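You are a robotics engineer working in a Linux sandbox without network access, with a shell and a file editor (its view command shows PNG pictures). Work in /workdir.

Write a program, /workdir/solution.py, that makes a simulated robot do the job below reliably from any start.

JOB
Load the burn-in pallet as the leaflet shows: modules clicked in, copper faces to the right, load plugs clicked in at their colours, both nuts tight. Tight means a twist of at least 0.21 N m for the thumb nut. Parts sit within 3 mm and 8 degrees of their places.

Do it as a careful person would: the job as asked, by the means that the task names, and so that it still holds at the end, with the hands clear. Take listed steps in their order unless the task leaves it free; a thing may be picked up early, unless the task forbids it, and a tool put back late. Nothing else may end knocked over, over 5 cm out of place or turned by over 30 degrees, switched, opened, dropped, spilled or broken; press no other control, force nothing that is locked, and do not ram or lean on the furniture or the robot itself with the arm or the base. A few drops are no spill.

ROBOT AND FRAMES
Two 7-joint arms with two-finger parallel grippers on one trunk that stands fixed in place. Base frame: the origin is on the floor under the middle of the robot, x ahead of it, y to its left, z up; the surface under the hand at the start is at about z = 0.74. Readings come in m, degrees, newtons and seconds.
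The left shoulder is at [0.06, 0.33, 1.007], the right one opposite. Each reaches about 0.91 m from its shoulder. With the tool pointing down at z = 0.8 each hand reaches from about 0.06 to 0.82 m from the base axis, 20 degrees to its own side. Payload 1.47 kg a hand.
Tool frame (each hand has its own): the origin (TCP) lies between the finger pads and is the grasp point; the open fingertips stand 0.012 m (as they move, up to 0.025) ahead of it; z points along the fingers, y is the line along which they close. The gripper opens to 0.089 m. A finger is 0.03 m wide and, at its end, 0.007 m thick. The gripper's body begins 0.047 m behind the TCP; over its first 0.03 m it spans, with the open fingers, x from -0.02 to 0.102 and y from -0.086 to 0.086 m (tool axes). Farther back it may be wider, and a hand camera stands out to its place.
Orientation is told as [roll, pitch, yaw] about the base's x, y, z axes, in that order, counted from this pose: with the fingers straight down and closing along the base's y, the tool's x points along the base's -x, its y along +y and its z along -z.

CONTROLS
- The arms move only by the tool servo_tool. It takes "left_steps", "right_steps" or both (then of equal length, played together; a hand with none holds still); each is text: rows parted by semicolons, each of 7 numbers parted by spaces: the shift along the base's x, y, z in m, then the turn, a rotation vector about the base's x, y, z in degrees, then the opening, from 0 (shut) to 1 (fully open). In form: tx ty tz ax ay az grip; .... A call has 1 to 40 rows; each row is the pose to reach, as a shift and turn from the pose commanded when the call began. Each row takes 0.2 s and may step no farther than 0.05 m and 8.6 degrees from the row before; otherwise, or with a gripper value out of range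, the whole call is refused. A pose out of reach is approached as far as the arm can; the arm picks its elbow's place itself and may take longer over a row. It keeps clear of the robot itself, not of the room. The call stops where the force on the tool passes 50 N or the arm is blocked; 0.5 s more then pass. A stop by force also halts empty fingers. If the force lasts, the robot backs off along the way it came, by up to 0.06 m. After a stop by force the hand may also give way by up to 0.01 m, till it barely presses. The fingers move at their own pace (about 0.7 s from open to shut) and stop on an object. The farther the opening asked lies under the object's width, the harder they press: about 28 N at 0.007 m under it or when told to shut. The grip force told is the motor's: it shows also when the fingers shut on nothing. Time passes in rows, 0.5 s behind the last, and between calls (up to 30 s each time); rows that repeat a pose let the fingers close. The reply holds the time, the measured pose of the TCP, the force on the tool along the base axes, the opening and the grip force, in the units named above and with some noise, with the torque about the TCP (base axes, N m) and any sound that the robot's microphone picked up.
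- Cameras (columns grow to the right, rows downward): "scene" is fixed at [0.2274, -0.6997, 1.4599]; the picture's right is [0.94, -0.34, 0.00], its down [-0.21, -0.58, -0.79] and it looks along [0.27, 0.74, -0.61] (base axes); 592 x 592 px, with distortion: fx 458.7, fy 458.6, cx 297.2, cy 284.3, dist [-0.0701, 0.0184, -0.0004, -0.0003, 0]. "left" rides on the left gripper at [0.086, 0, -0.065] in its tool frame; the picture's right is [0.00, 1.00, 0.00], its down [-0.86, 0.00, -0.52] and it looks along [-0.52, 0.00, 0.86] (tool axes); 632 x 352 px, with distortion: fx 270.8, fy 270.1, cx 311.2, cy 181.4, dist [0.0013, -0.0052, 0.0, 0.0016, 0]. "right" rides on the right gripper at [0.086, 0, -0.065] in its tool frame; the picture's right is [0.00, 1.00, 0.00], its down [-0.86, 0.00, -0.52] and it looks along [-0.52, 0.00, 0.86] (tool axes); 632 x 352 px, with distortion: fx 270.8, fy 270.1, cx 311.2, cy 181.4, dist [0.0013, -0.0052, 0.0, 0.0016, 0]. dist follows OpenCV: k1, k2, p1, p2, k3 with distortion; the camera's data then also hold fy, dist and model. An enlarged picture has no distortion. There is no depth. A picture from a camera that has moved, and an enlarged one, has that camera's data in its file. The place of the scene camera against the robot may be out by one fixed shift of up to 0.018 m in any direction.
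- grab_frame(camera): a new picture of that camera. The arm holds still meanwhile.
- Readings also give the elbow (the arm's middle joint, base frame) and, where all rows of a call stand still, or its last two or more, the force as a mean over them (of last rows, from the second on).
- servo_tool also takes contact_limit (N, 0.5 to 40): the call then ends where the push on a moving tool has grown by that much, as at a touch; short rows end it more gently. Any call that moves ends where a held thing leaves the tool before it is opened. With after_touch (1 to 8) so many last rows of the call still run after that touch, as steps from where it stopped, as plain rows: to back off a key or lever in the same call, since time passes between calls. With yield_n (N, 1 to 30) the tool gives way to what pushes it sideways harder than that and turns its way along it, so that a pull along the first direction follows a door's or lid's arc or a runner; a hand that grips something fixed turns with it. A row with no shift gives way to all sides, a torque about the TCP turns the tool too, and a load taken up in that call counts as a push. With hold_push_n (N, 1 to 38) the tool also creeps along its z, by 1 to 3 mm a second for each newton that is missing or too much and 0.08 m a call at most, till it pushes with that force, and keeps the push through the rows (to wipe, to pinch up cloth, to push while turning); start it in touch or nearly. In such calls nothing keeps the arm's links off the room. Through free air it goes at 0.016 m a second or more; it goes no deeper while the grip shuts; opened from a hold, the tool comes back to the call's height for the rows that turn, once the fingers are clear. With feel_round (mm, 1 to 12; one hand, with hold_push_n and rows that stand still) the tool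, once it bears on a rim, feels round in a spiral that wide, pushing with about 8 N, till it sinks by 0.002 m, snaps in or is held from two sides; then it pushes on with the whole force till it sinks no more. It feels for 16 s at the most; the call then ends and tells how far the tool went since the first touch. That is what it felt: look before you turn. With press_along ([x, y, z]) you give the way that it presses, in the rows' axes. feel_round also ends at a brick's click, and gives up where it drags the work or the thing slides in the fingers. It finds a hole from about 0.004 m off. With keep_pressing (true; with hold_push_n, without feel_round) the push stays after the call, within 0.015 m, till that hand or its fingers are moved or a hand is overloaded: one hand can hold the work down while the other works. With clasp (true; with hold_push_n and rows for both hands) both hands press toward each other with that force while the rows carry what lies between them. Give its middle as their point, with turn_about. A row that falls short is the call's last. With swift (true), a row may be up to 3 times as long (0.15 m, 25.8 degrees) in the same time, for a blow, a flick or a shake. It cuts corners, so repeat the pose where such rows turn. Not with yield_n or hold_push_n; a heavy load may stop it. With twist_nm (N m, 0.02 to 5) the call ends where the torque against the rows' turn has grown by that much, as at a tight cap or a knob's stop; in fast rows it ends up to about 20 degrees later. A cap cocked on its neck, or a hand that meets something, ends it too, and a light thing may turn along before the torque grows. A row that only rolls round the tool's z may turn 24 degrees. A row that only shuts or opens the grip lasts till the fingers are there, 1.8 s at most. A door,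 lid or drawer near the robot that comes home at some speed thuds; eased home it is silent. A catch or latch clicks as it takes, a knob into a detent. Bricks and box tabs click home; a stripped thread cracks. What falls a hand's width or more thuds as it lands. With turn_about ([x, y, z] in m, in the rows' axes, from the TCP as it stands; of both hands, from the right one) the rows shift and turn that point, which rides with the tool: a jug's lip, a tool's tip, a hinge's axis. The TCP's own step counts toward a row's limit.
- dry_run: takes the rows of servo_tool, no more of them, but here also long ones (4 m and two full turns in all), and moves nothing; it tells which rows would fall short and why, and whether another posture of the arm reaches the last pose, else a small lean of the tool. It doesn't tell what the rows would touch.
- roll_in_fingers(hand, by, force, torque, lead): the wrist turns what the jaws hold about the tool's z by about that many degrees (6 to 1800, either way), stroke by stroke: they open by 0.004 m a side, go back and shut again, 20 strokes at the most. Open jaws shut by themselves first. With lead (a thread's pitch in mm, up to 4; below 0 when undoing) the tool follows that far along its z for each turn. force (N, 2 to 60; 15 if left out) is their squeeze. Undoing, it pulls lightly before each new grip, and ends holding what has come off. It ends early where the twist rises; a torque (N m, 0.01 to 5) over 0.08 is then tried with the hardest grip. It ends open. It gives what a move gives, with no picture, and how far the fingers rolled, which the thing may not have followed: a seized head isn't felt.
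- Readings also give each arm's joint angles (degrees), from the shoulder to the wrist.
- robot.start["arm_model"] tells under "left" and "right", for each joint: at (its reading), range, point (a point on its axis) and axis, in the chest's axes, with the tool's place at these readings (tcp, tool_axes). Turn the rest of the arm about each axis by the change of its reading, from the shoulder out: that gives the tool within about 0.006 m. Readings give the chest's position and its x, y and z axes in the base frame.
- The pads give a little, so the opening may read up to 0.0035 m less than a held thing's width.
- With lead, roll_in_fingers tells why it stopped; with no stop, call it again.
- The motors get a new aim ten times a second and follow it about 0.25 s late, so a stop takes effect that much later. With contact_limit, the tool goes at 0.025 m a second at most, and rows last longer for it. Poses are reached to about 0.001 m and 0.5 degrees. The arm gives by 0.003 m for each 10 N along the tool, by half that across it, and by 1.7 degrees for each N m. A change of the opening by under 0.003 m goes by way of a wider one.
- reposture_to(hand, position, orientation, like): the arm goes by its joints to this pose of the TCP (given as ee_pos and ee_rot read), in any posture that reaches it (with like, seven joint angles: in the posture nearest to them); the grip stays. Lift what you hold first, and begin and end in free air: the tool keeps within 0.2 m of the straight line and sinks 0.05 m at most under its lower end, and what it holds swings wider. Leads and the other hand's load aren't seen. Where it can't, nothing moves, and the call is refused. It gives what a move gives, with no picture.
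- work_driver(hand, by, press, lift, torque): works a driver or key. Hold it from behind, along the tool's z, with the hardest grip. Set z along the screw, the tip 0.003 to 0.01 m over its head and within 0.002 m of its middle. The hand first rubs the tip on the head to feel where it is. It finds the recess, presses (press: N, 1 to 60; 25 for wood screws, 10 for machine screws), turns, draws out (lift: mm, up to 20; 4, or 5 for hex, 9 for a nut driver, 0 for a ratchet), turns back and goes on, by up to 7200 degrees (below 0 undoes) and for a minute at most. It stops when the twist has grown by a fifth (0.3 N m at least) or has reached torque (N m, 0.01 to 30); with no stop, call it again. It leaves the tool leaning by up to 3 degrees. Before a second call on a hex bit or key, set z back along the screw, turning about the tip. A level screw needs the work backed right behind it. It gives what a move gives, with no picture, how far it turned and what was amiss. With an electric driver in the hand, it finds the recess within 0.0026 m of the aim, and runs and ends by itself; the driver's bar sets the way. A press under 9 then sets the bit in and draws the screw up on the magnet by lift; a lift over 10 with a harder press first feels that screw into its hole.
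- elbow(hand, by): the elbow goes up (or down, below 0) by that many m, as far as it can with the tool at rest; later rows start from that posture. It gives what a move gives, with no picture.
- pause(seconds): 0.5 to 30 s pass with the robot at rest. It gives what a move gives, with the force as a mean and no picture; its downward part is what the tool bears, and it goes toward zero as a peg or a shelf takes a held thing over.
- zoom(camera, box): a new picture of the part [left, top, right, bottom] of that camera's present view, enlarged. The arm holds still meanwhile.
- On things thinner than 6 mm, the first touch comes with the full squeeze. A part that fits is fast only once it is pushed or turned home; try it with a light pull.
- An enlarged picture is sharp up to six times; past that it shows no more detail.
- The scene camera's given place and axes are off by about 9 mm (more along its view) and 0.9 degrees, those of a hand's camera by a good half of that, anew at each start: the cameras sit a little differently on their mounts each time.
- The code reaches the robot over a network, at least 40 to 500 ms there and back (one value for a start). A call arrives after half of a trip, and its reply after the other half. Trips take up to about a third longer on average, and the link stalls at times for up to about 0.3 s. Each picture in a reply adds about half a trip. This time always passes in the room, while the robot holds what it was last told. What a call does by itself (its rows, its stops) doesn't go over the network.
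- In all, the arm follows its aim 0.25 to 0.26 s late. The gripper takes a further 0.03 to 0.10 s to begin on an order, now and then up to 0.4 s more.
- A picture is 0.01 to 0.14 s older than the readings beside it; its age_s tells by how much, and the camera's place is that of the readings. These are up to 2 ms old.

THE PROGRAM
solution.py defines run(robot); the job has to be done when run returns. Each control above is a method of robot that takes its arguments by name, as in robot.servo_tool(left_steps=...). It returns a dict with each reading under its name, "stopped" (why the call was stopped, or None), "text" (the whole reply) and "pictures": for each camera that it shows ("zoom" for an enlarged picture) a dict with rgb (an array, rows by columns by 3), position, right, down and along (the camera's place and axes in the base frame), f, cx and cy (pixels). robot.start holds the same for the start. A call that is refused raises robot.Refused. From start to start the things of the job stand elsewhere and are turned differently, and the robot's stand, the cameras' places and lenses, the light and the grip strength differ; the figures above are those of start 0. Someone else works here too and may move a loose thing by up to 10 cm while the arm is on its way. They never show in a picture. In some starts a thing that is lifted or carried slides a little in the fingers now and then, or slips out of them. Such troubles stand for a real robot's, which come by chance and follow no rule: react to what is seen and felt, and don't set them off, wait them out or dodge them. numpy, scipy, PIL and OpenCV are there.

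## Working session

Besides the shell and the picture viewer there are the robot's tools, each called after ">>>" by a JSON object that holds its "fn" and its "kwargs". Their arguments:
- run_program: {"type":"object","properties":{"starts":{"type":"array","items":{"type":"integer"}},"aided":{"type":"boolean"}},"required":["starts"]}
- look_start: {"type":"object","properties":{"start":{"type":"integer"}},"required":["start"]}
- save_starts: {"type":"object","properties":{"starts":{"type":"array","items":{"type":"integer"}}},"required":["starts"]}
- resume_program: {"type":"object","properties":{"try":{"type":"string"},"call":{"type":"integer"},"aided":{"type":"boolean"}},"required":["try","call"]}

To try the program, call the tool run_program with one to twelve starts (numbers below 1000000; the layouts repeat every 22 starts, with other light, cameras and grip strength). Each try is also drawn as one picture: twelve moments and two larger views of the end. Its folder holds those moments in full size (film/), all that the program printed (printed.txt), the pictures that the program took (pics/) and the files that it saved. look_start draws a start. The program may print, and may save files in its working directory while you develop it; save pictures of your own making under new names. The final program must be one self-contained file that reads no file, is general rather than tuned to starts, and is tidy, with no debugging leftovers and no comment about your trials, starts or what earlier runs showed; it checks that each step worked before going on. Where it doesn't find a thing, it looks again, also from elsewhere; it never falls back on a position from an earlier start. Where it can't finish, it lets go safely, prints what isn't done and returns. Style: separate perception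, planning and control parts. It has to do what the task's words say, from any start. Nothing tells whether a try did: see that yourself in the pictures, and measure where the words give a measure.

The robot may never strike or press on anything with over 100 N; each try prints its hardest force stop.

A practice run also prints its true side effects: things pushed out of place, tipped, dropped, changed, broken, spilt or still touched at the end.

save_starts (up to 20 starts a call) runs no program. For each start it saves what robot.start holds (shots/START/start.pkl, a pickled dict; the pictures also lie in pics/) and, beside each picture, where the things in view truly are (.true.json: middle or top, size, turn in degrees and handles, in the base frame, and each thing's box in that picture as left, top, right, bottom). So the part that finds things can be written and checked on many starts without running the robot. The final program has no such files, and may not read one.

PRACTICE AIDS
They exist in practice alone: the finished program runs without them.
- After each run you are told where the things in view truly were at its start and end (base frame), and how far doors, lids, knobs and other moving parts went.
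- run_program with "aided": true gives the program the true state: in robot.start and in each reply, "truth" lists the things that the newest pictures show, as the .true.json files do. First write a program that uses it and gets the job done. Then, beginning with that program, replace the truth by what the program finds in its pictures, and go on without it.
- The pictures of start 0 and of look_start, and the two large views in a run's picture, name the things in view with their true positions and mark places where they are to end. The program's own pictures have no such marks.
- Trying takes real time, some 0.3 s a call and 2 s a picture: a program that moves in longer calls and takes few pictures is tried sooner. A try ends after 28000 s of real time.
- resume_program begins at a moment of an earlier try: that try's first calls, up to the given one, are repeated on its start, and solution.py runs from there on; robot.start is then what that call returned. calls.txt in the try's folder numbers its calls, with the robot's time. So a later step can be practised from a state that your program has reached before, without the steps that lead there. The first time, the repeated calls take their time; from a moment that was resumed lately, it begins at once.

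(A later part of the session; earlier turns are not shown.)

```bash
cd /workdir; cat src/58_job.py; cat src/44_plans.py
```

```text
# =============================================================================
# Control: the job
# =============================================================================

SPARE_ATTEMPTS = 20


class Job:
    """The steps of the leaflet, in their order."""

    def __init__(self, robot):
        self.mover = Mover(robot)
        self.scout = Scout(self.mover)
        self.handler = Handler(self.mover, self.scout)
        self.doubts, self.tight = [], []

    @property
    def bench(self):
        return self.mover.bench

    @property
    def missing_clicks(self):
        """How many seated parts have been heard to come out of their catch again."""
        return len(self.bench.seated(MODULE, PLUG)) - sum(arm.clicks for arm in self.mover.arms.values())

    def do(self):
        for arm in self.mover.arms.values():
            arm.jump(PARKED[arm.hand])
        self.scout.survey()
        for kind in PARTS:
            self.load_all(kind)
            if kind is MODULE:
                self.click_in(MODULE)
        for nut in self.bench.seated(NUT):
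            self.tight += [nut] * any(self.attempt(NUT, self.handler.secure, nut) for _ in range(4))
        self.click_in(PLUG)

    def attempt(self, kind, action, *arguments):
        """Do something with a kind of part, after clearing up any mishap before it; None if there is a new one."""
        try:
            self.doubts += self.handler.free_hand()
            while self.doubts:
                point = self.doubts[-1]
                self.doubts = [other for other in self.doubts if np.linalg.norm((other - point)[:2]) > LOOK_REACH / 3]
                self.scout.refresh(point, kind)
            return action(*arguments)
        except Mishap as mishap:
            print(f"Trouble: {mishap}.")
            self.doubts.append(mishap.where)
            return None

    def load_all(self, kind):
        for _ in range(2 * PARTS[kind] + SPARE_ATTEMPTS):
            if self.attempt(kind, self.advance, kind):
                return
        raise Stuck(f"a {kind.name} cannot be brought to its seat")

    def advance(self, kind):
        """Bring a part into the next seat, or nearer to it; True once all the seats are filled."""
        if not self.bench.empty_seats(kind):
            return True
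        x, colour = next_seat(self.bench, kind)
        things = self.bench.loose(kind, colour)
        if not things:
            self.scout.find(kind, colour)
            return False
        plan = plan_next(self.bench, things, x)
        if not plan:
            self.handler.lose(things[0], f"the {things[0]} cannot be reached")
        self.handler.run(*plan, x)
        return False

    def click_in(self, kind):
        """Push the seated parts of a kind home once more, as long as a click is missing."""
        for thing in 2 * self.bench.seated(kind)[::-1]:
            if self.missing_clicks > 0:
                self.attempt(kind, self.handler.secure, thing)

    def not_done(self):
        if not self.bench:
            return ["everything"]
        left = [f"{len(self.bench.empty_seats(kind))} x {kind.name}" for kind in PARTS if self.bench.empty_seats(kind)]
        return left + ["clicking a part in"] * (self.missing_clicks > 0) + ["tightening the nuts"] * (len(self.tight) < PARTS[NUT])

    def finish(self):
        self.handler.free_hand()
        self.mover.park()


def run(robot):
    job = Job(robot)
    for stage in (job.do, job.finish):
        try:
            stage()
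        except Exception as trouble:
            print(f"Stopped: {trouble}.")
    print(f"Not done: {', '.join(job.not_done())}." if job.not_done() else "The pallet is loaded.")
# =============================================================================
# Planning: carrying a part from place to place
# =============================================================================

# The gap between open pad and part, the margin kept from everything else, and the cost of making do with them.
CLEARANCES = ((0.008, 0.005, 0.0), (0.005, 0.004, 0.5), (0.003, 0.002, 1.5))
HOVER = 0.03
LEANS = (0, -7, 7, -14, 14)
HANDY_SPOT = np.array([0.42, 0.0])
RELAY_COST, FAILURE_COST = 5.0, 2.5


@dataclass
class Stop:
    """One end of a carry: the poses of part and tool, how wide the fingers open there, and the shift that
    draws them off the part."""
    part: Pose
    tool: Pose
    opening: float
    way_out: np.ndarray

    @property
    def gate(self):
        return self.tool.shifted(self.way_out)

    def moved(self, change):
        return Stop(change * self.part, change * self.tool, self.opening, change.R @ self.way_out)


@dataclass
class Carry:
    hand: str
    grasp: Pose
    width: float
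    pick: Stop
    place: Stop
    cost: float
    use: str


def sinking(points, relief, floor, level=0.9 * OVER_BENCH * MM):
    """How deep the deepest of some points lies in a relief that is nowhere lower than a level."""
    return (np.maximum(FINE_CHART.lookup(relief, points), level) + floor - points[..., 2]).max(axis=-1)


def count_near(poses, others):
    """For each pose, how many of some others lie near it."""
    p, R = np.array([pose.p for pose in poses]), np.array([pose.R for pose in poses])
    return sum((np.linalg.norm(p - other.p, axis=1) < 0.03) & ((R * other.R).sum(axis=(1, 2)) > 2.7) for other in others)


class Site:
    """A place for a part, and what it costs to hold the part there with each grip.

    The fingers may close along a line that slopes by the sine skew at most. Tool poses near those of
    reaches that have failed cost more.
    """

    def __init__(self, kind, pose, reliefs, bench, fitting=None, leans=(0,), skew=0.2):
        self.kind, self.pose, self.reliefs, self.bench, self.fitting, self.skew = kind, pose, reliefs, bench, fitting, skew
        self.ways = list(grid(kind.twin_poses(pose) if kind.is_round or fitting else [pose], leans))
        self.grips, self._levels = grips_of(kind), {}

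    def tool(self, way, grasp):
        """The tool's pose for a grasp, leaning sideways about the fingertips if that way does."""
        pose, lean = self.ways[way]
        tool = pose * grasp
        return tool.turned(turn(np.cross(tool.R[:, 1], Z_AXIS), lean), tool(0.018 * Z_AXIS)) if lean else tool

    def opening(self, way, width, level):
        return width + 2 * CLEARANCES[level][0] + 0.0005 * abs(self.ways[way][1])

    def way_out(self, way, grip):
        """The shift that draws the open fingers off the part, as steeply as the faces between them allow."""
        pose = self.ways[way][0]
        closing = pose.R @ grip.R[:, 1]
        if abs(closing[2]) < 0.15:
            return HOVER * Z_AXIS
        along = unit(Z_AXIS - closing[2] * closing)
        depth = (pose(self.kind.corners) @ along).max() - (pose(grip.bites) @ along).min()
        return along * np.clip(depth + 0.035, HOVER, 0.08)

    def rate(self, grasps):
        """For each hand, way and grasp the cost of strain and tilt."""
        most, easy = (self.fitting.tilt + 3, 0.7 * self.fitting.tilt + 3) if self.fitting else (72, 50)
        upward = np.array([pose.R[2] for pose, _ in self.ways])
        skews = np.abs(upward @ np.array([grasp.R[:, 1] for grasp in grasps]).T)
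        tilts = np.degrees(np.arccos(np.clip(-upward @ np.array([grasp.R[:, 2] for grasp in grasps]).T, -1, 1)))
        chosen = np.argwhere((skews < self.skew) & (tilts < most))
        tools = [self.tool(way, grasps[index]) for way, index in chosen]
        extra = (tilts / easy) ** 2 + (skews / 0.35) ** 2 + np.array([(lean / 8) ** 2 for _, lean in self.ways])[:, None]
        rise = HOVER + (self.fitting.entry * MM if self.fitting else HOVER)
        costs = {hand: np.full(tilts.shape, np.inf) for hand in SHOULDER}
        for hand in SHOULDER if tools else ():
            strain = best_postures(hand, [tool.raised(rise) for tool in tools])[1]
            strain = np.where(strain < (2.0 if self.fitting else 4.0), strain, np.inf)
            costs[hand][tuple(chosen.T)] = strain + FAILURE_COST * count_near(tools, self.bench.failed_reaches)
        return {hand: cost + extra for hand, cost in costs.items()}

    @cached_property
    def strains(self):
        return self.rate([grip.grasp() for grip in self.grips])

    def levels(self, way, grip):
        """For each bite the widest of the clearances that leaves the hand room."""
        if (way, grip) not in self._levels:
            tool = self.tool(way, grip.grasp())
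            shifts = (grip.bites - grip.bites[0]) @ (tool.R @ grip.R.T).T
            levels, way_out = np.full(len(shifts), len(CLEARANCES)), self.way_out(way, grip)
            for level in reversed(range(len(CLEARANCES))):
                points = tool(hand_points(self.opening(way, grip.width, level), grip.width))
                if way_out[:2].any():
                    points = np.vstack([points + share * way_out for share in (0, 0.15, 0.4, 1)])
                left = levels == level + 1
                levels[left] -= sinking(points + shifts[left, None], self.reliefs[level], self.bench.floor) < 0
            self._levels[way, grip] = levels
        return self._levels[way, grip]

    def options(self, grip, strains):
        """For each bite of a grip the least cost, and the way that gives it."""
        penalties = np.array([cost for _, _, cost in CLEARANCES] + [np.inf])
        costs = np.full((len(self.ways), len(grip.bites)), np.inf)
        for way in np.argsort(strains)[:14]:
            if strains[way] + grip.costs[0] < (costs + grip.costs).min() + 0.5:
                costs[way] = strains[way] + penalties[self.levels(way, grip)]
        return costs.min(axis=0), costs.argmin(axis=0)

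    def stop(self, way, grip, bite):
        opening = self.opening(way, grip.width, self.levels(way, grip)[bite])
        return Stop(self.ways[way][0], self.tool(way, grip.grasp(bite)), opening, self.way_out(way, grip))

    def stop_for(self, hand, grasp, width):
        """The best stop for a part that is already held, or None."""
        grip = Grip(grasp.R, grasp.p[None], np.zeros(1), width)
        costs, ways = self.options(grip, self.rate([grasp])[hand][:, 0])
        return self.stop(ways[0], grip, 0) if np.isfinite(costs[0]) else None


def carry_bounds(start, end):
    """The least that each hand and grip could cost between two sites, in rising order."""
    uses = ("fit",) if end.fitting else ("fit", "carry")
    own = np.array([grip.costs[0] if grip.use in uses else np.inf for grip in start.grips])
    bounds = {hand: own + start.strains[hand].min(axis=0) + end.strains[hand].min(axis=0) for hand in SHOULDER}
    return sorted((bound[index], hand, index) for hand, bound in bounds.items() for index in np.flatnonzero(bound < np.inf))


def plan_carry(start, end, limit=np.inf):
    """The cheapest carry between two sites that costs less than a limit, or None."""
    best = None
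    for bound, hand, index in carry_bounds(start, end):
        if bound >= limit:
            break
        grip = start.grips[index]
        picks, pick_ways = start.options(grip, start.strains[hand][:, index])
        if (grip.costs + picks).min() >= limit:
            continue
        places, place_ways = end.options(grip, end.strains[hand][:, index])
        costs = grip.costs + picks + places
        bite = costs.argmin()
        if costs[bite] < limit:
            limit = costs[bite]
            stops = start.stop(pick_ways[bite], grip, bite), end.stop(place_ways[bite], grip, bite)
            best = Carry(hand, grip.grasp(bite), grip.width, *stops, limit, "fit" if end.fitting else "carry")
    return best


def turns_to_go(kind, R):
    """How many quarter turns in the fingers it takes to stand a part upright."""
    if any((R @ twin)[2, 2] > 0.5 for twin in kind.twins):
        return 0
    level_pinch = kind.is_round or any(pinch.axis != 2 and abs(R[2, pinch.axis]) < 0.5 for pinch in PINCHES[kind])
    return 1 if abs(R[2, 2]) < 0.5 and level_pinch else 2


class Planner:
    """Plans for one part, among all else that is on the bench."""

    def __init__(self, bench, thing):
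        self.bench, self.thing, self.kind = bench, thing, thing.kind
        self.reliefs = [bench.relief(margin, without=[thing]) for _, margin, _ in CLEARANCES]

    def site(self, pose, **options):
        return Site(self.kind, pose, self.reliefs, self.bench, **options)

    def start(self, leans=LEANS):
        """The site where the part lies now."""
        return self.site(self.thing.pose, leans=leans, skew=0.2 if self.kind.is_round else 0.75)

    def seat(self, x):
        fitting = FITTINGS[self.kind]
        return self.site(self.bench.pallet.pose * fitting.seat(x), fitting=fitting)

    def spare_sites(self, near, rests):
        """Sites on the bare bench, spread out round a point, where the part can be set down."""
        room, points = self.bench.free_spots(without=[self.thing]), CHART.points()
        merit = np.minimum(room, 0.08) - 0.12 * np.linalg.norm(points - near[:2], axis=2)
        merit[(room < 0.04) | (points[..., 0] < 0.3) | (points[..., 0] > 0.68)] = -np.inf
        outline = part_points(self.kind)
        for _ in range(7):
            spot = points[np.unravel_index(merit.argmax(), merit.shape)]
            merit[np.linalg.norm(points - spot, axis=2) < 0.12] = -np.inf
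            for rest in rests:
                for yaw in range(0, 360, 360 if self.kind.is_round and abs(rest[2, 2]) > 0.5 else 30):
                    pose = self.kind.resting(rest, *spot, self.bench.floor, yaw)
                    if CHART.lookup(room, pose(outline)).min() > 0.02:
                        yield self.site(pose)

    def direct(self, x, limit=np.inf):
        return plan_carry(self.start(leans=[0]), self.seat(x), limit)

    def relay(self, x, limit=np.inf):
        """The first leg of the cheapest way to a seat over a spare site, at the cost of both legs; or None."""
        if limit < RELAY_COST + 4:
            return None
        start, end, best = self.start(), self.seat(x), None
        rests = self.kind.rests if turns_to_go(self.kind, self.thing.pose.R) > 1 else self.kind.rests[:1]
        sites = self.spare_sites((self.thing.middle[:2] + end.pose.p[:2] + 2 * HANDY_SPOT) / 4, rests)
        bounds = [(site, carry_bounds(start, site), carry_bounds(site, end)) for site in sites]
        bounds = [(first[0][0] + second[0][0], first[0][0], site) for site, first, second in bounds if first and second]
        for bound, first_bound, site in sorted(bounds, key=lambda entry: entry[0])[:25]:
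            second = plan_carry(site, end, limit - RELAY_COST - first_bound) if bound + RELAY_COST < limit else None
            first = second and plan_carry(start, site, limit - RELAY_COST - second.cost)
            if first:
                first.cost += second.cost + RELAY_COST
                best, limit = first, first.cost - 0.3
        return best

    def slide(self, x, limit=np.inf):
        """The cheapest way to pull the part over the bench to where it can be lifted into a seat; or None."""
        if limit < RELAY_COST or all(grip.use != "slide" for grip in grips_of(self.kind)):
            return None
        start, end, best = self.start(), self.seat(x), None
        room = self.bench.free_spots(without=[self.thing])
        outline = self.thing.pose(part_points(self.kind))
        least_room = min(CHART.lookup(room, outline).min(), 0.012)
        pulls = [(strains[way, index] + start.grips[index].costs[0], hand, way, start.grips[index])
                 for hand, strains in start.strains.items() for way, index in np.argwhere(strains < np.inf)]
        pulls = [pull for pull in sorted(pulls, key=lambda pull: pull[0]) if start.levels(*pull[2:])[0] < len(CLEARANCES)]
        for shift in map(np.array, grid(np.arange(-0.09, 0.02, 0.015), np.arange(-0.12, 0.121, 0.04), [0])):
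            if not pulls or CHART.lookup(room, outline + np.linspace(0, 1, 12)[:, None, None] * shift).min() < least_room:
                continue
            own = RELAY_COST - 2 + 5 * np.linalg.norm(shift)
            site = self.site(self.thing.pose.shifted(shift), leans=LEANS)
            for cost, hand, way, grip in pulls[:4]:
                if site.levels(way, grip)[0] < len(CLEARANCES):
                    second = plan_carry(self.site(site.pose), end, limit - cost - own)
                    if second:
                        limit = cost + own + second.cost
                        stops = start.stop(way, grip, 0), site.stop(way, grip, 0)
                        best = Carry(hand, grip.grasp(), grip.width, *stops, limit, "slide")
                    break
        return best

    def improvement(self, x, limit):
        """As a last resort, a carry that leaves the part handier and nearer to upright; or None."""
        if limit < np.inf:
            return None
        start, now = self.start(), turns_to_go(self.kind, self.thing.pose.R)
        for turns in range(now + 1):
            rests = [rest for rest in self.kind.rests if turns_to_go(self.kind, rest) == turns]
            best = None
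            for site in itertools.islice(self.spare_sites(HANDY_SPOT, rests), 60):
                best = plan_carry(start, site, best.cost - 0.3 if best else np.inf) or best
            if best:
                return best
        return None

    def set_down(self, hand, grasp, width):
        """A stop on the bare bench for the part as it is held now, or None. If need be, it is left to tip over."""
        for rest in (*self.kind.rests, self.thing.pose.R):
            for site in self.spare_sites((self.thing.middle[:2] + HANDY_SPOT) / 2, [rest]):
                stop = site.stop_for(hand, grasp, width)
                if stop:
                    return stop
        return None

    def revisit(self):
        """A way to take hold of a part again in its seat, or None."""
        site = self.site(self.thing.pose, fitting=FITTINGS[self.kind])
        return plan_carry(site, site)


def plan_next(bench, things, x):
    """Which of some parts to take next toward a seat, and its carry; or None."""
    planners = [Planner(bench, thing) for thing in sorted(things, key=lambda thing: np.linalg.norm(thing.middle[:2] - HANDY_SPOT))]
    chosen, best = None, None
    for method in (Planner.direct, Planner.slide, Planner.relay, Planner.improvement):
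        for planner in planners if not best or method is Planner.direct else [chosen]:
            carry = method(planner, x, best.cost if best else np.inf)
            if carry:
                chosen, best = planner, carry
    return best and (chosen.thing, best)


def next_seat(bench, kind):
    """The seat to fill next, and the colour of its part if that has one. Far seats come first."""
    empty = bench.empty_seats(kind)
    if kind is PLUG:
        return next((bench.sockets[colour], colour) for colour in COLOURS if bench.sockets[colour] in empty)
    supply = np.mean([thing.middle for thing in bench.loose(kind)] or [bench.pallet.middle], axis=0)
    return max(empty, key=lambda x: np.linalg.norm(bench.pallet.pose(FITTINGS[kind].seat(x).p) - supply)), ""
```

```bash
cd /workdir; cat src/56_handler.py; cat src/54_scout.py
```

```text
# =============================================================================
# Control: handling a part
# =============================================================================

AS_PLANNED = 0.004
SEATED, NEARLY_SEATED = 0.002, 0.012
TIGHTENING_TORQUE, PROOF_TORQUE = 0.3, 0.28


class Handler:
    """Picks parts up, and puts them into their seats or down on the bench."""

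    def __init__(self, mover, scout):
        self.mover, self.scout = mover, scout

    @property
    def bench(self):
        return self.mover.bench

    @property
    def arm(self):
        return self.mover.arm

    def run(self, thing, carry, x):
        """Do one carry, toward the seat at x. A reach that fails is noted, so that the next plan tries another."""
        try:
            pick = self.take_hold(thing, carry)
            if pick:
                self.deliver(thing, pick, carry, x)
        except Mishap:
            self.bench.failed_reaches.append((carry.place if self.mover.load else carry.pick).tool)
            raise

    def deliver(self, thing, pick, carry, x):
        if carry.use == "slide":
            self.slide(carry)
        elif thing.kind is NUT and self.bench.is_in_seat(thing) and self.is_fast():
            self.let_go(pick, self.bench.pallet)
        else:
            self.mover.rise(0.02)
            if carry.use == "fit":
                self.fit(carry.place, x)
            else:
                self.set_down(carry.place)

    def lose(self, thing, what):
        """Give up on where a thing is: it has to be found anew."""
        self.bench.forget(thing)
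        self.bench.misses.append(thing.middle)
        raise Mishap(what, thing.middle)

    def take_hold(self, thing, carry):
        """Shut the fingers on a part; returns the stop, or None if the part lies too far from where it was planned for."""
        mover, before = self.mover, thing.pose
        if thing.kind is BAR:
            self.scout.sight(thing, self.scout.look_round(thing.middle, 2))
        arm = mover.use(carry.hand)
        arm.opening = carry.pick.opening
        mover.hover(carry.pick.moved(thing.pose * before.inverse()).gate, 0.0)
        self.scout.sight(thing, [arm.look()])
        if farthest_move(thing.kind, before, thing.pose) > AS_PLANNED:
            return None
        pick = carry.pick.moved(thing.pose * before.inverse())
        if not mover.reach_in(pick):
            mover.withdraw(pick)
            self.lose(thing, f"the hand met something on its way to the {thing}")
        arm.set_fingers(0.0)
        view = arm.look()
        if abs(arm.width - carry.width) > 0.003:
            mover.withdraw(pick)
            self.lose(thing, f"the fingers missed the {thing}")
        held = squared_by_pads(carry.grasp.inverse(), view.tool.inverse() * pick.part)
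        thing.holder, mover.load = None, Load(thing, arm.width, held, learn_looks(thing.kind, held, view))
        return pick

    def look_at_load(self):
        """Take a picture, and note how the load has slid in the fingers; returns the picture."""
        load, view = self.mover.load, self.arm.look()
        load.held = pose_in_fingers(load.looks, load.held, view)
        self.mover.check_load()
        return view

    def line_up(self, stop, x=None):
        """Hover over a stop, on the bench or in the seat at x; returns it as load and pallet now are."""
        mover, load, pallet = self.mover, self.mover.load, self.bench.pallet
        kind = load.thing.kind
        height = HOVER if x is None else (FITTINGS[kind].entry + 10) * MM
        for _ in range(5):
            before = pallet.pose
            mover.hover(stop.tool, height)
            view = self.look_at_load()
            if x is not None and not self.bench.follow_pallet([view]):
                self.scout.find_pallet()
                mover.hover(stop.tool, height)
            part = pallet.pose * before.inverse() * stop.part
            tool = part * load.held.inverse()
            if farthest_move(kind, stop.tool * load.held, part) < AS_PLANNED and tool.gap(stop.tool)[1] < 3:
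                return Stop(part, tool, stop.opening, stop.way_out)
            planner = Planner(self.bench, load.thing)
            site = planner.site(part) if x is None else planner.seat(x)
            stop = site.stop_for(self.arm.hand, load.held.inverse(), load.width)
            if not stop:
                break
        raise Mishap(f"the {load.thing} cannot be put down as it is held", load.thing.middle)

    def let_go(self, stop, holder=None):
        thing = self.mover.load.thing
        thing.pose, thing.holder = stop.part, holder
        self.mover.withdraw(stop)

    def lower(self, tool, levels):
        """Lower the load over a tool pose through some levels, until it touches; returns how far above the pose it stops."""
        arm = self.arm
        start = arm.target.p[2] - tool.p[2]
        arm.creep([tool.raised(level) for level in (start, *(level for level in levels if level < start))])
        self.mover.check_load()
        return arm.pose.p[2] - tool.p[2]

    def set_down(self, stop):
        thing, stop = self.mover.load.thing, self.line_up(stop)
        if self.lower(stop.tool, FINE * np.arange(3, -10, -1)) > NEARLY_SEATED:
            self.mover.rise(HOVER)
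            raise Mishap(f"the {thing} met something on its way down", stop.part.p)
        self.let_go(stop)

    def slide(self, carry):
        arm, thing = self.arm, self.mover.load.thing
        start, shift = arm.target, carry.place.part.p - carry.pick.part.p
        arm.creep([start.raised(0.001), start.raised(0.001).shifted(shift), start.shifted(shift)], force=8.0)
        self.let_go(replace(carry.place, part=thing.pose.shifted((arm.target.p - start.p) * (1, 1, 0))))

    def fit(self, stop, x):
        """Put the load into the seat at x, and see that it is there."""
        thing = self.mover.load.thing
        fitting = FITTINGS[thing.kind]
        for _ in range(3):
            stop = self.line_up(stop, x)
            left = self.insert(stop.tool, fitting)
            if left < min(NEARLY_SEATED, fitting.entry * MM / 2):
                break
            self.mover.rise(fitting.entry * MM)
        else:
            raise Mishap(f"the {thing} does not go in", thing.middle)
        if fitting.clicks:
            self.arm.bear_down()
        is_home = self.screw_on() if fitting.thread else left < SEATED
        self.let_go(replace(stop, part=stop.part.raised(-fitting.thread * MM)), self.bench.pallet)
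        if not (is_home and (fitting.clicks or self.scout.sees(thing))):
            self.lose(thing, f"the {thing} is not in its seat")

    def insert(self, tool, fitting):
        """Lower the load into its seat, feeling for the way in where it bears on a rim.

        Returns how far it stays above the seat: nothing once it has clicked, and all the way if it should have.
        """
        arm, clicks, entry = self.arm, self.arm.clicks, fitting.entry * MM
        steps = FINE * np.arange(3, -5, -1)
        levels = [*(level for level in entry + steps[:6] if level > steps[0]), *steps]
        left = self.lower(tool, levels)
        for _ in range(3):
            if arm.clicks > clicks or left < SEATED:
                break
            arm.feel_round(fitting.push)
            self.mover.check_load()
            before, left = left, arm.pose.p[2] - tool.p[2]
            if arm.clicks <= clicks and left > SEATED:
                left = self.lower(arm.target.raised(-left), levels)
            if left > before - 0.001:
                break
        if not fitting.clicks:
            return left
        if arm.clicks <= clicks and left < SEATED:
            arm.push(fitting.push)
        return 0.0 if arm.clicks > clicks else entry

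    def is_fast(self):
        """Try the load with a light pull."""
        start = self.arm.target
        held_back = not self.arm.creep([start.raised(0.001 * k) for k in range(1, 7)], force=2.5)
        self.arm.creep([start])
        return held_back

    def run_down(self, degrees):
        """Turn the nut between the fingers by so much at most; returns how far until it got tight, or None."""
        turned = 0.0
        while degrees - turned > 30:
            rolled, tight = self.arm.roll(min(degrees - turned, 1800), TIGHTENING_TORQUE)
            turned += max(rolled, 90)
            if tight:
                return turned
        return None

    def screw_on(self):
        """Screw the load down its stud; True if it got tight there. A nut that binds on the way is taken off again."""
        thread, nut = 360 * FITTINGS[NUT].thread / THREAD_PITCH, self.mover.load.thing
        turned = self.run_down(thread + 720)
        if turned and turned < thread / 2:
            self.arm.roll(-turned - 540, 2 * TIGHTENING_TORQUE)
            self.arm.set_fingers(0.0)
            if not self.is_fast():
                self.mover.rise(HOVER)
                raise Mishap(f"the {nut} binds on its thread", nut.middle)
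            return False
        return turned is not None

    def prove_tight(self):
        """Turn the nut between the fingers until it stands the proof torque; True if it does."""
        return self.arm.twist(PROOF_TORQUE) or (self.run_down(1440) is not None and self.arm.twist(PROOF_TORQUE))

    def push_home(self, fitting):
        """Push the part between the fingers down; True if it clicks."""
        arm, clicks = self.arm, self.arm.clicks
        arm.set_fingers(0.0)
        arm.push(fitting.push)
        arm.bear_down()
        return arm.clicks > clicks

    def secure(self, thing):
        """Take hold of a seated part again, and turn it tight or push it home; True if that worked."""
        carry, pallet = Planner(self.bench, thing).revisit(), self.bench.pallet
        if not carry:
            return False
        before, arm = pallet.pose, self.mover.use(carry.hand)
        arm.opening = carry.pick.opening
        self.mover.hover(carry.pick.tool)
        if not self.bench.follow_pallet([arm.look()]):
            self.scout.find_pallet()
            return False
        stop = carry.pick.moved(pallet.pose * before.inverse())
        done = self.mover.reach_in(stop) and (self.prove_tight() if thing.kind is NUT else self.push_home(FITTINGS[thing.kind]))
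        self.mover.withdraw(stop)
        self.bench.failed_reaches += [stop.tool] * (not done)
        return done

    def free_hand(self):
        """Put whatever is held down, on the bare bench if it can be, and forget it; returns where it was left."""
        mover, load = self.mover, self.mover.load
        if not load:
            return []
        for _ in range(3):
            stop = mover.load and Planner(self.bench, load.thing).set_down(self.arm.hand, load.held.inverse(), load.width)
            if stop:
                try:
                    self.set_down(stop)
                except Mishap:
                    self.bench.failed_reaches.append(stop.tool)
        if mover.load:
            self.arm.creep([self.arm.target.raised(self.bench.floor - self.arm.target.p[2])])
            self.let_go(Stop(self.arm.pose * load.held, self.arm.pose, load.width + 0.01, HOVER * Z_AXIS))
        self.bench.forget(load.thing)
        return [load.thing.middle]
# =============================================================================
# Control: looking
# =============================================================================

WELL_CALIBRATED, WORTH_A_LOOK, HUNT_CAUTION = 0.6, 0.45, 0.07
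LOOK_DISTANCE, LOOK_REACH, CLOSE_REACH = 0.26, 0.17, 0.04


class Scout:
    """Takes the cameras round and keeps the state of the bench true."""

    def __init__(self, mover):
        self.mover, self.variants = mover, itertools.count()

    @property
    def bench(self):
        return self.mover.bench

    def sweep(self, hand):
        arm, views = self.mover.use(hand), []
        arm.opening = 0.0
        for pose in sweep_poses(hand):
            arm.follow(swing_path(hand, arm.target, arm.joints[6], pose) + [pose, pose])
            views.append(arm.look())
        return views

    def survey(self):
        """Find the pallet, calibrate both cameras on it, and find all else."""
        for _ in range(3):
            sweeps = {hand: self.sweep(hand) for hand in SHOULDER}
            for views in sweeps.values():
                balance_white(views)
            views = sum(sweeps.values(), [])
            pallet, close_views = self.calibrate(sweeps, guess_pallet(views, ROUGH_FLOOR))
            if pallet:
                self.mover.bench = Bench(pallet, read_labels(pallet, views + close_views))
                self.bench.map_surface(views)
                self.bench.search(views)
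                self.bench.map_clutter(views)
                self.bench.map_foreign(PARTS)
                return
        raise Stuck("the pallet was not found")

    def calibrate(self, sweeps, guesses):
        """The pallet's pose and the views taken of it, once both cameras agree on it."""
        fits, views = {}, []
        for hand in reversed(sweeps):
            self.mover.use(hand).camera.shift[:] = 0.0
            close = [self.mover.look_from(pose) for pose in calibration_poses(hand, guesses[0])]
            fits[hand], support = calibrate(guesses, close, sweeps[hand])
            if support < WELL_CALIBRATED:
                return None, []
            guesses, views = [fits[hand]], views + close
        if farthest_move(PALLET, *fits.values()) > 0.005:
            return None, []
        pallet = Pose.toward(*fits.values(), 0.5)
        for hand, fit in fits.items():
            self.mover.arms[hand].camera.shift[:] = pallet.p - fit.p
        return pallet, views

    def look_round(self, point, count=3):
        """Views of a point from several sides, by the hand that holds a load or else the nearer one."""
        mover = self.mover
        if not mover.load:
            distances = {hand: np.linalg.norm(point - SHOULDER[hand]) - 0.08 * (arm is mover.arm)
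                         for hand, arm in mover.arms.items()}
            mover.use(min(distances, key=distances.get)).opening = 0.0
        point = np.array([*point[:2], self.bench.floor + 0.02])
        poses = viewpoints(mover.arm.hand, point, LOOK_DISTANCE, count, next(self.variants), *mover.surroundings())
        return [mover.look_from(pose) for pose in poses]

    def refresh(self, point, kind):
        """Look again at all that lies round a point, and hunt there for the missing parts of a kind."""
        views = self.look_round(point)
        if not self.bench.follow_pallet(views):
            self.find_pallet()
        self.bench.update(views, point[:2] - LOOK_REACH, point[:2] + LOOK_REACH)
        for colour in self.bench.lacking(kind):
            for guess in best_guesses(self.bench.hunt(kind, colour, views, point, LOOK_REACH), WORTH_A_LOOK)[:2]:
                if self.follow_up(guess, views):
                    break

    def follow_up(self, guess, views):
        """Look at a guess from more sides, and take the part in if it is there; True if it is."""
        views = self.look_round(guess.middle) + self.bench.views_of(guess.middle, views, 2)
        found = best_guesses(self.bench.hunt(guess.kind, guess.colour, views, guess.middle, CLOSE_REACH), guess.kind.sure + HUNT_CAUTION)
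        if found:
            self.bench.take_in(found[0], views)
        return bool(found)

    def find_pallet(self):
        for _ in range(2):
            if self.bench.find_pallet(self.look_round(self.bench.pallet.middle)):
                return
        raise Stuck("the pallet was not found again")

    def searches(self, kind, colour):
        """Search for a part step by step: all over the bench, at the best guesses, and wherever something may hide it."""
        views = sum((self.sweep(hand) for hand in SHOULDER), [])
        yield self.bench.update(views, *AREA)
        for guess in best_guesses(self.bench.hunt_everywhere(kind, colour, views), DOUBTFUL)[:5]:
            yield self.follow_up(guess, views)
        halves = [self.bench.pallet.pose(side * 0.085 * X_AXIS) for side in SIDES]
        for spot in halves + self.bench.unknown_spots(LOOK_REACH * 0.7):
            yield self.refresh(spot, kind)

    def find(self, kind, colour):
        """Search until one more part of a kind and colour is known; the second time with less caution."""
        lacking = self.bench.lacking(kind).count(colour)
        for _ in range(2):
            if any(self.bench.lacking(kind).count(colour) < lacking for _ in self.searches(kind, colour)):
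                return
            self.bench.misses.clear()
            self.bench.map_foreign([kind])
        raise Stuck(f"the missing {Thing(kind, Pose(), colour)} was not found")

    def sight(self, thing, views):
        """Refit a thing to views."""
        if not self.bench.confirm(thing, views, shift=0.008, degrees=8.0):
            raise Mishap(f"the {thing} is not where it was", thing.middle)

    def sees(self, thing):
        """Whether a thing shows where it is believed to be, from here or else from other sides."""
        return self.bench.shows(thing, [self.mover.arm.look()]) or self.bench.shows(thing, self.look_round(thing.middle))
```

```bash
cd /workdir; cat src/36_bench.py; cat src/42_grasps.py; cat src/23_fittings.py
```

```text
# =============================================================================
# Perception: the state of the bench
# =============================================================================

ROUGH_FLOOR = 0.74
CHART, FINE_CHART = Chart(*AREA, 0.002), Chart(*AREA, 0.001)
CLUTTER_LEVELS = np.arange(0.0, 0.081, 0.01)
LEAFLET_SLOPE, LEAFLET_TOP, LEAFLET_SKEW = 1.74, 0.27, 0.035
DOUBTFUL, PALLET_IN_PLACE = 0.35, 0.5
FLAT_BONUS, FOREIGN_PENALTY, MISS_PENALTY = 0.12, 0.18, 0.04


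class Bench:
    """Where the known things are, and how high everything else stands above the bench."""

    def __init__(self, pallet, sockets):
        self.floor, self.sockets = pallet.p[2], sockets
        self.pallet = Thing(PALLET, pallet)
        self.things = [self.pallet]
        self.surface, self.foreign = np.zeros(CHART.shape, bool), {}
        self.leaflets, self.clutter = np.zeros((2, *CHART.shape), np.float32)
        self.failed_reaches, self.misses = [], []

    def of_kind(self, kind):
        return [thing for thing in self.things if thing.kind is kind]

    def loose(self, kind, colour=""):
        return [thing for thing in self.of_kind(kind) if thing.holder is not self.pallet and thing.colour == colour]

    def seated(self, *kinds):
        return [thing for thing in self.things if thing.kind in kinds and thing.holder is self.pallet]

    def empty_seats(self, kind):
        taken = [self.pallet.pose.inverse()(thing.middle)[0] / MM for thing in self.seated(kind)]
        return [x for x in FITTINGS[kind].xs if all(abs(x - other) > 10 for other in taken)]

    def lacking(self, kind):
        """One entry for each thing of a kind that is not known: its colour, if it has one."""
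        if kind is PLUG:
            return [colour for colour in COLOURS if all(thing.colour != colour for thing in self.things)]
        return [""] * (PARTS.get(kind, 1) - len(self.of_kind(kind)))

    def has_room_for(self, thing, rivals):
        return thing.colour in self.lacking(thing.kind) and not any(map(thing.overlaps, rivals))

    def is_in_seat(self, thing):
        kind, fitting, pose = thing.kind, FITTINGS[thing.kind], self.pallet.pose.inverse() * thing.pose
        offsets = [pose(kind.middle) - fitting.seat(x)(kind.middle) for x in self.empty_seats(kind)]
        near = any(np.hypot(x, y) < 0.003 and -0.003 - fitting.thread * MM < z < 0.0025 for x, y, z in offsets)
        return near and min(twin.gap(Pose())[1] for twin in kind.twin_poses(pose)) < 9

    def put(self, thing, pose):
        """Note a thing's new pose, and that of all it holds."""
        for held in self.things:
            if held.holder is thing:
                held.pose = pose * thing.pose.inverse() * held.pose
        thing.pose = pose

    def forget(self, thing):
        self.things = [other for other in self.things if thing not in (other, other.holder)]

    @cached_property
    def leaflet_covers(self):
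        """Steps of boxes that lie inside the leaflets."""
        boxes = []
        for level in np.arange(0.02, LEAFLET_TOP, 0.02):
            for row, column, rows, columns, _ in cv2.connectedComponentsWithStats(np.uint8(self.leaflets.T >= level))[2][1:]:
                low, high = CHART.places([(row, column), (row + rows, column + columns)])
                boxes.append(((low[0] + LEAFLET_SKEW / 2, low[1], self.floor), (*high, self.floor + level)))
        return [(Pose(), np.array(boxes))]

    def covers(self, thing):
        """What may hide a thing from a camera."""
        near = [other for other in self.things if other is not thing
                and np.linalg.norm(other.middle - thing.middle) < 0.06 + other.kind.shape.radius + thing.kind.shape.radius]
        return [(other.pose, other.kind.shape.solids) for other in near] + self.leaflet_covers

    def views_of(self, point, views, count=4):
        return views_of(point, views, count, self.leaflet_covers)

    def likeness(self, thing, views):
        """How well the edges and colours in the views bear a thing out."""
        shape, covers = thing.kind.shape, self.covers(thing)
        match = edge_support(shape, thing.pose, views, covers) * tone_support(shape, thing.pose, views, covers, thing.colour)
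        return match * min(0.5 + 0.25 * len(views_of(thing.middle, views, 2)), 1.0)

    def relief(self, margin, without=(), clutter=True):
        """The height above the bench of whatever stands at each cell of the fine chart, grown by a margin."""
        pieces = [thing.pose(piece) for thing in self.things if thing not in without for piece in thing.kind.pieces]
        heights = np.zeros(FINE_CHART.shape, np.float32)
        for corners in sorted(pieces, key=lambda corners: corners[:, 2].max()):
            FINE_CHART.draw(heights, corners, corners[:, 2].max() - self.floor + margin, margin)
        rest = cv2.dilate(np.maximum(self.leaflets, self.clutter * clutter), disc(margin / CHART.cell))
        return np.maximum(heights, cv2.resize(rest + margin * (rest > 0), FINE_CHART.shape[::-1]))

    def free_spots(self, without):
        """For each cell of the chart, how far the bare bench reaches around it."""
        bare = self.surface & (self.relief(0.0, without)[::2, ::2] == 0)
        return cv2.distanceTransform(np.uint8(bare), cv2.DIST_L2, 5) * CHART.cell

    def map_surface(self, views):
        """Find how far the bench reaches, and the leaflets that lean on it."""
        bare = np.any([CHART.marked(view, has_tone(view.hsv, "bench") & view.clear, self.floor) for view in views], axis=0)
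        rows, columns = (np.flatnonzero(bare.sum(axis=axis) * CHART.cell > 0.25) for axis in (1, 0))
        self.surface[rows[0]:rows[-1], columns[0]:columns[-1]] = True
        white = sum(np.int32(CHART.marked(view, has_tone(view.hsv, "white") & view.clear, self.floor)) for view in views)
        seen = sum(np.int32(CHART.marked(view, view.clear, self.floor)) for view in views)
        paper = np.uint8((2 * white >= seen) & (seen > 0) & self.surface & ~bare & (self.relief(0.0)[::2, ::2] == 0))
        for outline in cv2.findContours(cv2.morphologyEx(paper, cv2.MORPH_OPEN, disc(1)), cv2.RETR_EXTERNAL, 1)[0]:
            if min(cv2.minAreaRect(outline)[1]) * CHART.cell > 0.04 and outline[:, 0, 1].max() > rows[-1] - 10:
                card = cv2.fillConvexPoly(np.zeros(CHART.shape, np.uint8), cv2.convexHull(outline), 1)
                card[outline[:, 0, 1].min() + int(LEAFLET_SKEW / CHART.cell):] = 0
                behind_foot = np.cumsum(np.maximum.accumulate(card, axis=0), axis=0, dtype=np.float32) * CHART.cell
                self.leaflets = np.maximum(self.leaflets, np.minimum(LEAFLET_SLOPE * behind_foot, LEAFLET_TOP))

    def unexplained(self, view, relief):
        """The pixels of a view that show neither the bare bench nor anything in a relief."""
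        pixels = np.dstack(np.meshgrid(*(np.arange(2, count, 4) for count in view.size)))
        known = ~CHART.lookup(self.surface, view.lift(pixels, self.floor))
        for height in np.arange(0.002, min(LEAFLET_TOP, view.pose.p[2] - self.floor), 0.006):
            known |= FINE_CHART.lookup(relief, view.lift(pixels, self.floor + height)) > height
        known = cv2.resize(np.uint8(known), tuple(view.size), interpolation=cv2.INTER_NEAREST) > 0
        return view.clear & ~known & ~has_tone(view.hsv, "bench")

    def map_clutter(self, views):
        """Carve out the things that belong to no known kind, where the views show the bench."""
        relief = self.relief(0.005, clutter=False)
        masks = [(view, has_tone(view.hsv, "bench") & view.clear, self.unexplained(view, relief)) for view in views]
        standing = np.any([CHART.marked(view, odd, self.floor) for view, _, odd in masks], axis=0)
        heights = np.zeros(CHART.shape, np.float32)
        for level in CLUTTER_LEVELS:
            standing &= ~np.any([CHART.marked(view, bare, self.floor + level) for view, bare, _ in masks], axis=0)
            standing = cv2.morphologyEx(np.uint8(standing), cv2.MORPH_OPEN, disc(1)) > 0
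            heights[standing] = level + CLUTTER_LEVELS[1]
        seen = sum(np.int32(CHART.marked(view, view.clear, self.floor)) for view in views)
        self.clutter = np.where(seen >= 2, heights, np.maximum(heights, self.clutter))

    def map_foreign(self, kinds):
        """Note where parts are unlikely to turn up: off the bench, on a leaflet or, unless one is missing now, among the clutter."""
        outside = ~ndimage.binary_erosion(self.surface, iterations=5) | (self.leaflets > 0)
        cluttered = cv2.dilate(self.clutter, disc(0.04 / CHART.cell)) > 0
        self.foreign.update({kind: outside if self.lacking(kind) else outside | cluttered for kind in kinds})

    def unknown_spots(self, reach):
        """Points round which all the clutter lies, the highest share of it first."""
        left, spots = np.float32(self.clutter > 0), []
        while left.sum() * CHART.cell ** 2 > 2e-4:
            share = cv2.blur(left, (int(reach / CHART.cell),) * 2) * left
            spots.append(np.array([*CHART.places(np.unravel_index(share.argmax(), share.shape)), self.floor]))
            left[np.linalg.norm(CHART.points() - spots[-1][:2], axis=2) < reach] = 0.0
        return spots

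    def shows(self, thing, views):
        """Whether the views show a thing where it is believed to be."""
        return refit(thing.kind, thing.pose, views, self.covers(thing), 0.002, 2.0)[1] > DOUBTFUL

    def confirm(self, thing, views, shift=0.004, degrees=4.0):
        """Refit a thing to the views; False if they show that it is no longer there."""
        pose, match = refit(thing.kind, thing.pose, views, self.covers(thing), shift, degrees)
        if match > DOUBTFUL:
            self.put(thing, right_way_round(thing.kind, pose, views, self.covers(thing)))
        return match > DOUBTFUL

    def follow_pallet(self, views):
        """Refit the pallet, as far as the views show it; False if they show that it has gone."""
        pallet, covers = self.pallet, self.covers(self.pallet)
        if sum(scan.count for scan in scan_edges(PALLET.shape, pallet.pose, views, MM, covers)) < 60:
            return True
        pose = fit_shape(PALLET.shape, pallet.pose, views, slack((0.001, 0.001, 0), (0, 0, 0.2)), covers=covers)
        if edge_support(PALLET.shape, pose, views, covers) < PALLET_IN_PLACE:
            return self.confirm(pallet, views, 0.01, 4.0)
        self.put(pallet, pose)
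        return True

    def find_pallet(self, views):
        """Find the pallet after it has been moved; False if the views do not show it."""
        before = self.pallet.pose
        self.put(self.pallet, min(guess_pallet(views, self.floor), key=lambda pose: pose.gap(before)[1]))
        if not self.confirm(self.pallet, views, 0.016, 4.0):
            self.put(self.pallet, before)
            return False
        return True

    def update(self, views, low, high):
        """Bring a part of the bench up to date, as far as things lie as usual."""
        for thing in list(self.things):
            near = self.views_of(thing.middle, views)
            inside = ((thing.middle[:2] > low) & (thing.middle[:2] < high)).all()
            if inside and len(near) > 1 and self.pallet not in (thing, thing.holder) and not self.confirm(thing, near):
                self.forget(thing)
        self.search(views, low, high, caution=0.15)
        self.map_clutter(views)

    def search(self, views, low=AREA[0], high=AREA[1], caution=0.0):
        """Look for the missing things that lie as usual in a part of the bench."""
        chart = Chart(np.maximum(low, AREA[0]), np.minimum(high, AREA[1]), CHART.cell)
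        points = chart.points()
        allowed = CHART.lookup(self.surface, points) & (FINE_CHART.lookup(self.relief(0.0, clutter=False), points) == 0)
        found = [(match, Thing(kind, pose)) for kind in (RACK, *PARTS) if self.lacking(kind) for pose, match
                 in detect(kind, views, chart, self.floor, allowed, len(self.lacking(kind)), self.leaflet_covers)]
        self.add(found, views, caution)
        self.add(self.racked_plugs(views), views, caution)

    def racked_plugs(self, views):
        for rack, y in grid(self.of_kind(RACK), RACK_Y):
            plug = Thing(PLUG, rack.pose * Pose(np.array([0, y, RACK_TOP]) * MM), holder=rack)
            plug.pose, match = settle_on_edges(PLUG, plug.pose, self.views_of(plug.middle, views), self.covers(plug), shift=0.002)
            yield match, plug

    def add(self, found, views, caution):
        """Take in the likeliest of the things found, as far as they are missing and leave each other room."""
        for _, thing in sorted(found, key=lambda entry: -entry[0]):
            near = self.views_of(thing.middle, views)
            thing.pose = right_way_round(thing.kind, thing.pose, near, self.covers(thing))
            if thing.kind is PLUG:
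                thing.colour = plug_colour(thing.pose, near, self.covers(thing))
            rivals = [other for other in self.things if other is not thing.holder]
            if self.has_room_for(thing, rivals) and self.likeness(thing, near) > thing.kind.sure + caution:
                self.things.append(thing)

    def merit(self, guess, views):
        """The likeness of a guess, less what speaks against its place."""
        misses = sum(np.linalg.norm(guess.middle - miss) < SAME_PLACE for miss in self.misses)
        is_foreign = CHART.lookup(self.foreign[guess.kind], guess.middle)
        return self.likeness(guess, views) - FOREIGN_PENALTY * is_foreign - MISS_PENALTY * misses

    def hunt(self, kind, colour, views, point, reach):
        """Guesses at a missing part near a point, however it lies, each with its merit."""
        reliefs = cv2.erode(self.relief(0.0, clutter=False), disc(3)), self.relief(0.004)
        poses = Hunt(kind, colour, views, *reliefs, self.floor).likely_poses(Chart(point - reach, point + reach, 0.004))
        seats = [self.pallet.pose * FITTINGS[kind].seat(x) for x in self.empty_seats(kind)]
        poses += [seat.raised(level * MM) for seat in seats if np.abs(seat.p - point)[:2].max() < reach
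                  for level in np.arange(-FITTINGS[kind].thread, 11, 4)]
        tilted = [Thing(kind, fit_freely(kind, pose, views, self.covers(Thing(kind, pose))), colour) for pose in poses]
        flat = [Thing(kind, settle_on_edges(kind, pose, views, self.covers(thing), 0.003, 4.0)[0], colour)
                for thing in tilted if (pose := kind.laid_flat(thing.pose, self.floor))]
        return [(self.merit(thing, views) + FLAT_BONUS * (thing in flat), thing)
                for thing in tilted + flat if self.has_room_for(thing, self.of_kind(kind))]

    def hunt_everywhere(self, kind, colour, views, reach=0.1):
        """Guesses at a missing part from all over the bench, each with its merit."""
        tiles = Chart(*AREA, 2 * reach).points().reshape(-1, 2) + reach
        tiles = [np.array([*tile, self.floor]) for tile in tiles if CHART.lookup(self.surface, tile + corners_of((-reach,) * 2, (reach,) * 2)).any()]
        return [guess for tile in tiles if len(self.views_of(tile, views)) > 1
                for guess in self.hunt(kind, colour, self.views_of(tile, views), tile, reach)]

    def take_in(self, thing, views):
        """Note a part that a hunt has found. One that lies in a seat counts as loaded, unless it has to lock there."""
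        if not FITTINGS[thing.kind].locks and self.is_in_seat(thing):
            thing.holder = self.pallet
        self.things.append(thing)
        self.map_clutter(views)
# =============================================================================
# Planning: grasps
# =============================================================================

GRIPPER_BODY = np.array([((-22, -53, -80), (31, 53, -45)), ((-38, -55, -170), (38, 55, -80)),
                         ((78, -14, -100), (100, 14, -66)), ((95, -14, -95), (108, 14, -76)),
                         ((31, -14, -125), (90, 14, -88)), ((-57, -30, -118), (-33, 30, -82)),
                         ((-38, -38, -230), (38, 38, -170))]) * MM
WRIST_SWEEP = 0.131
PAD_HALF_WIDTH, PAD_LENGTH, OVER_BENCH = 15.5, 26.0, 2.5


@dataclass(frozen=True)
class Pinch:
    """Where the fingers may pinch a part: the closing axis; the box between the pads (mm); whether the
    hold is good for putting the part in, only for carrying it, or only for sliding it over the bench;
    and the axes that may be upright when it is picked up or put down."""
    axis: int
    low: tuple
    high: tuple
    use: str = "fit"
    uprights: tuple = (0, 1, 2)


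PINCHES = {
    MODULE: (Pinch(0, (-10, -22, 4), (10, 22, 42)), Pinch(2, (-10, -22, 0), (10, 22, 42), "carry")),
    SINK: (Pinch(1, (-19, -20.4, 34), (19, 20.4, 54)), Pinch(0, (-19, -20, 20), (19, 20, 54), "carry")),
    PLUG: (Pinch(0, (-16, -8, 0), (16, 8, 28)), Pinch(1, (-16, -8, 0), (16, 8, 28)),
           *(Pinch(2, (x - 4, -2, -14), (x + 4, 2, 28), "carry", (1,)) for x in PIN_X)),
    SLEEVE: (Pinch(1, (-3, -11, 0), (3, 11, 66)), Pinch(2, (-10, -10, 0), (10, 10, 66), "carry", (0,))),
    BAR: tuple(Pinch(1, (x - 22, -14, 0), (x + 22, 14, 12), "slide" if x else "fit") for x in range(-140, 141, 70)),
    NUT: (Pinch(1, (-3, -15, 2), (3, 15, 18)),),
}


def shell(boxes, spacing):
    """Points all over the faces of boxes."""
    faces = []
    for low, high in boxes:
        ticks = [np.linspace(a, b, int(np.ceil((b - a) / spacing)) + 1) for a, b in zip(low, high)]
        points = np.stack(np.meshgrid(*ticks), axis=-1).reshape(-1, 3)
        faces.append(points[((points == low) | (points == high)).any(axis=1)])
    return np.vstack(faces)


@lru_cache
def body_points():
    wrist = [ring(60) * radius - z * Z_AXIS for radius, z in ((0.09, 0.19), (0.12, 0.215), (WRIST_SWEEP, 0.25))]
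    return np.vstack([shell(GRIPPER_BODY[[0, 2, 3]], 0.009), shell(GRIPPER_BODY[[1, 4, 5, 6]], 0.016), *wrist])


@lru_cache
def part_points(kind):
    return shell([np.array([kind.low, kind.high]) * MM], 0.01)


@lru_cache(maxsize=64)
def hand_points(opening, width):
    """The surface of a hand whose fingers shut from an opening to a width, in the tool frame."""
    pads = finger_boxes(width)
    return np.vstack([body_points(), shell(finger_boxes(opening), 0.008), shell(pads[[0, len(pads) // 2]], 0.008)])


@dataclass(eq=False)
class Grip:
    """One way of turning the hand to a part, with all the bites that it can take there, the best first."""
    R: np.ndarray
    bites: np.ndarray
    costs: np.ndarray
    width: float
    use: str = "fit"

    def grasp(self, bite=0):
        """The tool's pose in the part's frame."""
        return Pose(self.bites[bite], self.R)


def rate_bites(kind, pinch, R):
    """Places for the fingertips (mm) that leave room for whatever the part rests on: how much of the part
    the pads cover there, and what pinching it off centre costs."""
    middle = np.add(pinch.low, pinch.high) / 2
    ticks = [[middle[k]] if k == pinch.axis else np.arange(pinch.low[k] + 0.5, pinch.high[k]) for k in range(3)]
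    face = np.array(list(grid(*ticks))) - middle
    local = face @ R
    tips = np.array(list(grid(np.arange(-22, 23, 2.0), [0], local[:, 2].min() + np.arange(4, 38, 1 + len(face) // 900))))
    reach = middle + tips @ R.T + PAD_HALF_WIDTH * np.abs(R[:, 0]) * np.sign(R[:, 2])
    bounds = np.where(R[:, 2] > 0, kind.high, (*kind.low[:2], pinch.low[2]))
    inside = ((bounds - reach) * np.sign(R[:, 2]) > OVER_BENCH) | (np.abs(R[:, 2]) < 0.3)
    tips = tips[inside[:, pinch.uprights].all(axis=1)]
    behind = tips[:, None, 2] - local[:, 2]
    covered = (np.abs(local[:, 0] - tips[:, None, 0]) < PAD_HALF_WIDTH - 1) & (behind > 0) & (behind < PAD_LENGTH)
    cover = covered.sum(axis=1)
    centres = covered @ face / np.maximum(cover, 1)[:, None]
    lever, aside = np.linalg.norm(centres[:, :2], axis=1), centres @ R[:, 0] - tips[:, 0]
    return middle + tips @ R.T, cover, (lever / 4) ** 2 + (aside / 10) ** 2 + 0.01 * (tips[:, 2] - local[:, 2].min())


@lru_cache
def grips_of(kind):
    """All the grips on a kind of part, ten degrees apart."""
    grips = []
    for pinch in PINCHES[kind]:
        width, turns = (pinch.high[pinch.axis] - pinch.low[pinch.axis]) * MM, []
        for side, angle in grid(SIDES, range(0, 360, 10)):
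            closing = side * np.eye(3)[pinch.axis]
            approach = turn(closing, angle) @ (X_AXIS if pinch.axis == 2 else -Z_AXIS)
            turns.append(np.column_stack([np.cross(closing, approach), closing, approach]))
        rated = [rate_bites(kind, pinch, R) for R in turns]
        most = max(cover.max(initial=0) for _, cover, _ in rated)
        for R, (tips, cover, costs) in zip(turns, rated):
            costs = costs + 3 * (1 - cover / most) ** 2 + (pinch.use != "fit")
            order = np.flatnonzero((cover > 0.2 * most) & (costs < 5))
            order = order[np.argsort(costs[order])]
            order = np.hstack([order[:20], order[20::1 + len(order) // 25]])
            bites = tips[order] * MM - fingertip(width) * R[:, 2]
            body = (body_points() @ R.T + bites[:, None]) / MM
            free = ~((body > np.subtract(kind.low, 8)) & (body < np.add(kind.high, 8))).all(axis=2).any(axis=1)
            if free.any():
                grips.append(Grip(R, bites[free], costs[order][free], width, pinch.use))
    return grips


@dataclass(frozen=True)
class Fitting:
    """How a kind of part goes in: its seats (mm, on the pallet), the way from the first touch to the
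    seat (mm), the most that the tool may be tilted, the push (N), whether it clicks, and how far it is
    then screwed down (mm)."""
    xs: tuple
    y: float
    z: float
    entry: float
    tilt: float
    push: float
    clicks: bool = False
    thread: float = 0.0

    @property
    def locks(self):
        return self.clicks or self.thread > 0

    def seat(self, x):
        return Pose(np.array([x, self.y, self.z]) * MM)


FITTINGS = {
    MODULE: Fitting(SLOT_X, ROW_Y, 18, entry=16, tilt=30, push=20, clicks=True),
    SINK: Fitting(SLOT_X, ROW_Y, 26, entry=34, tilt=30, push=8),
    PLUG: Fitting(SLOT_X, SOCKET_Y, 30, entry=14, tilt=66, push=12, clicks=True),
    SLEEVE: Fitting(STUD_X, ROW_Y, 14, entry=92, tilt=30, push=8),
    BAR: Fitting((0,), ROW_Y, 80, entry=26, tilt=12, push=8),
    NUT: Fitting(STUD_X, ROW_Y, 100.3, entry=6, tilt=0, push=6, thread=8.3),
}
THREAD_PITCH = 1.25
```

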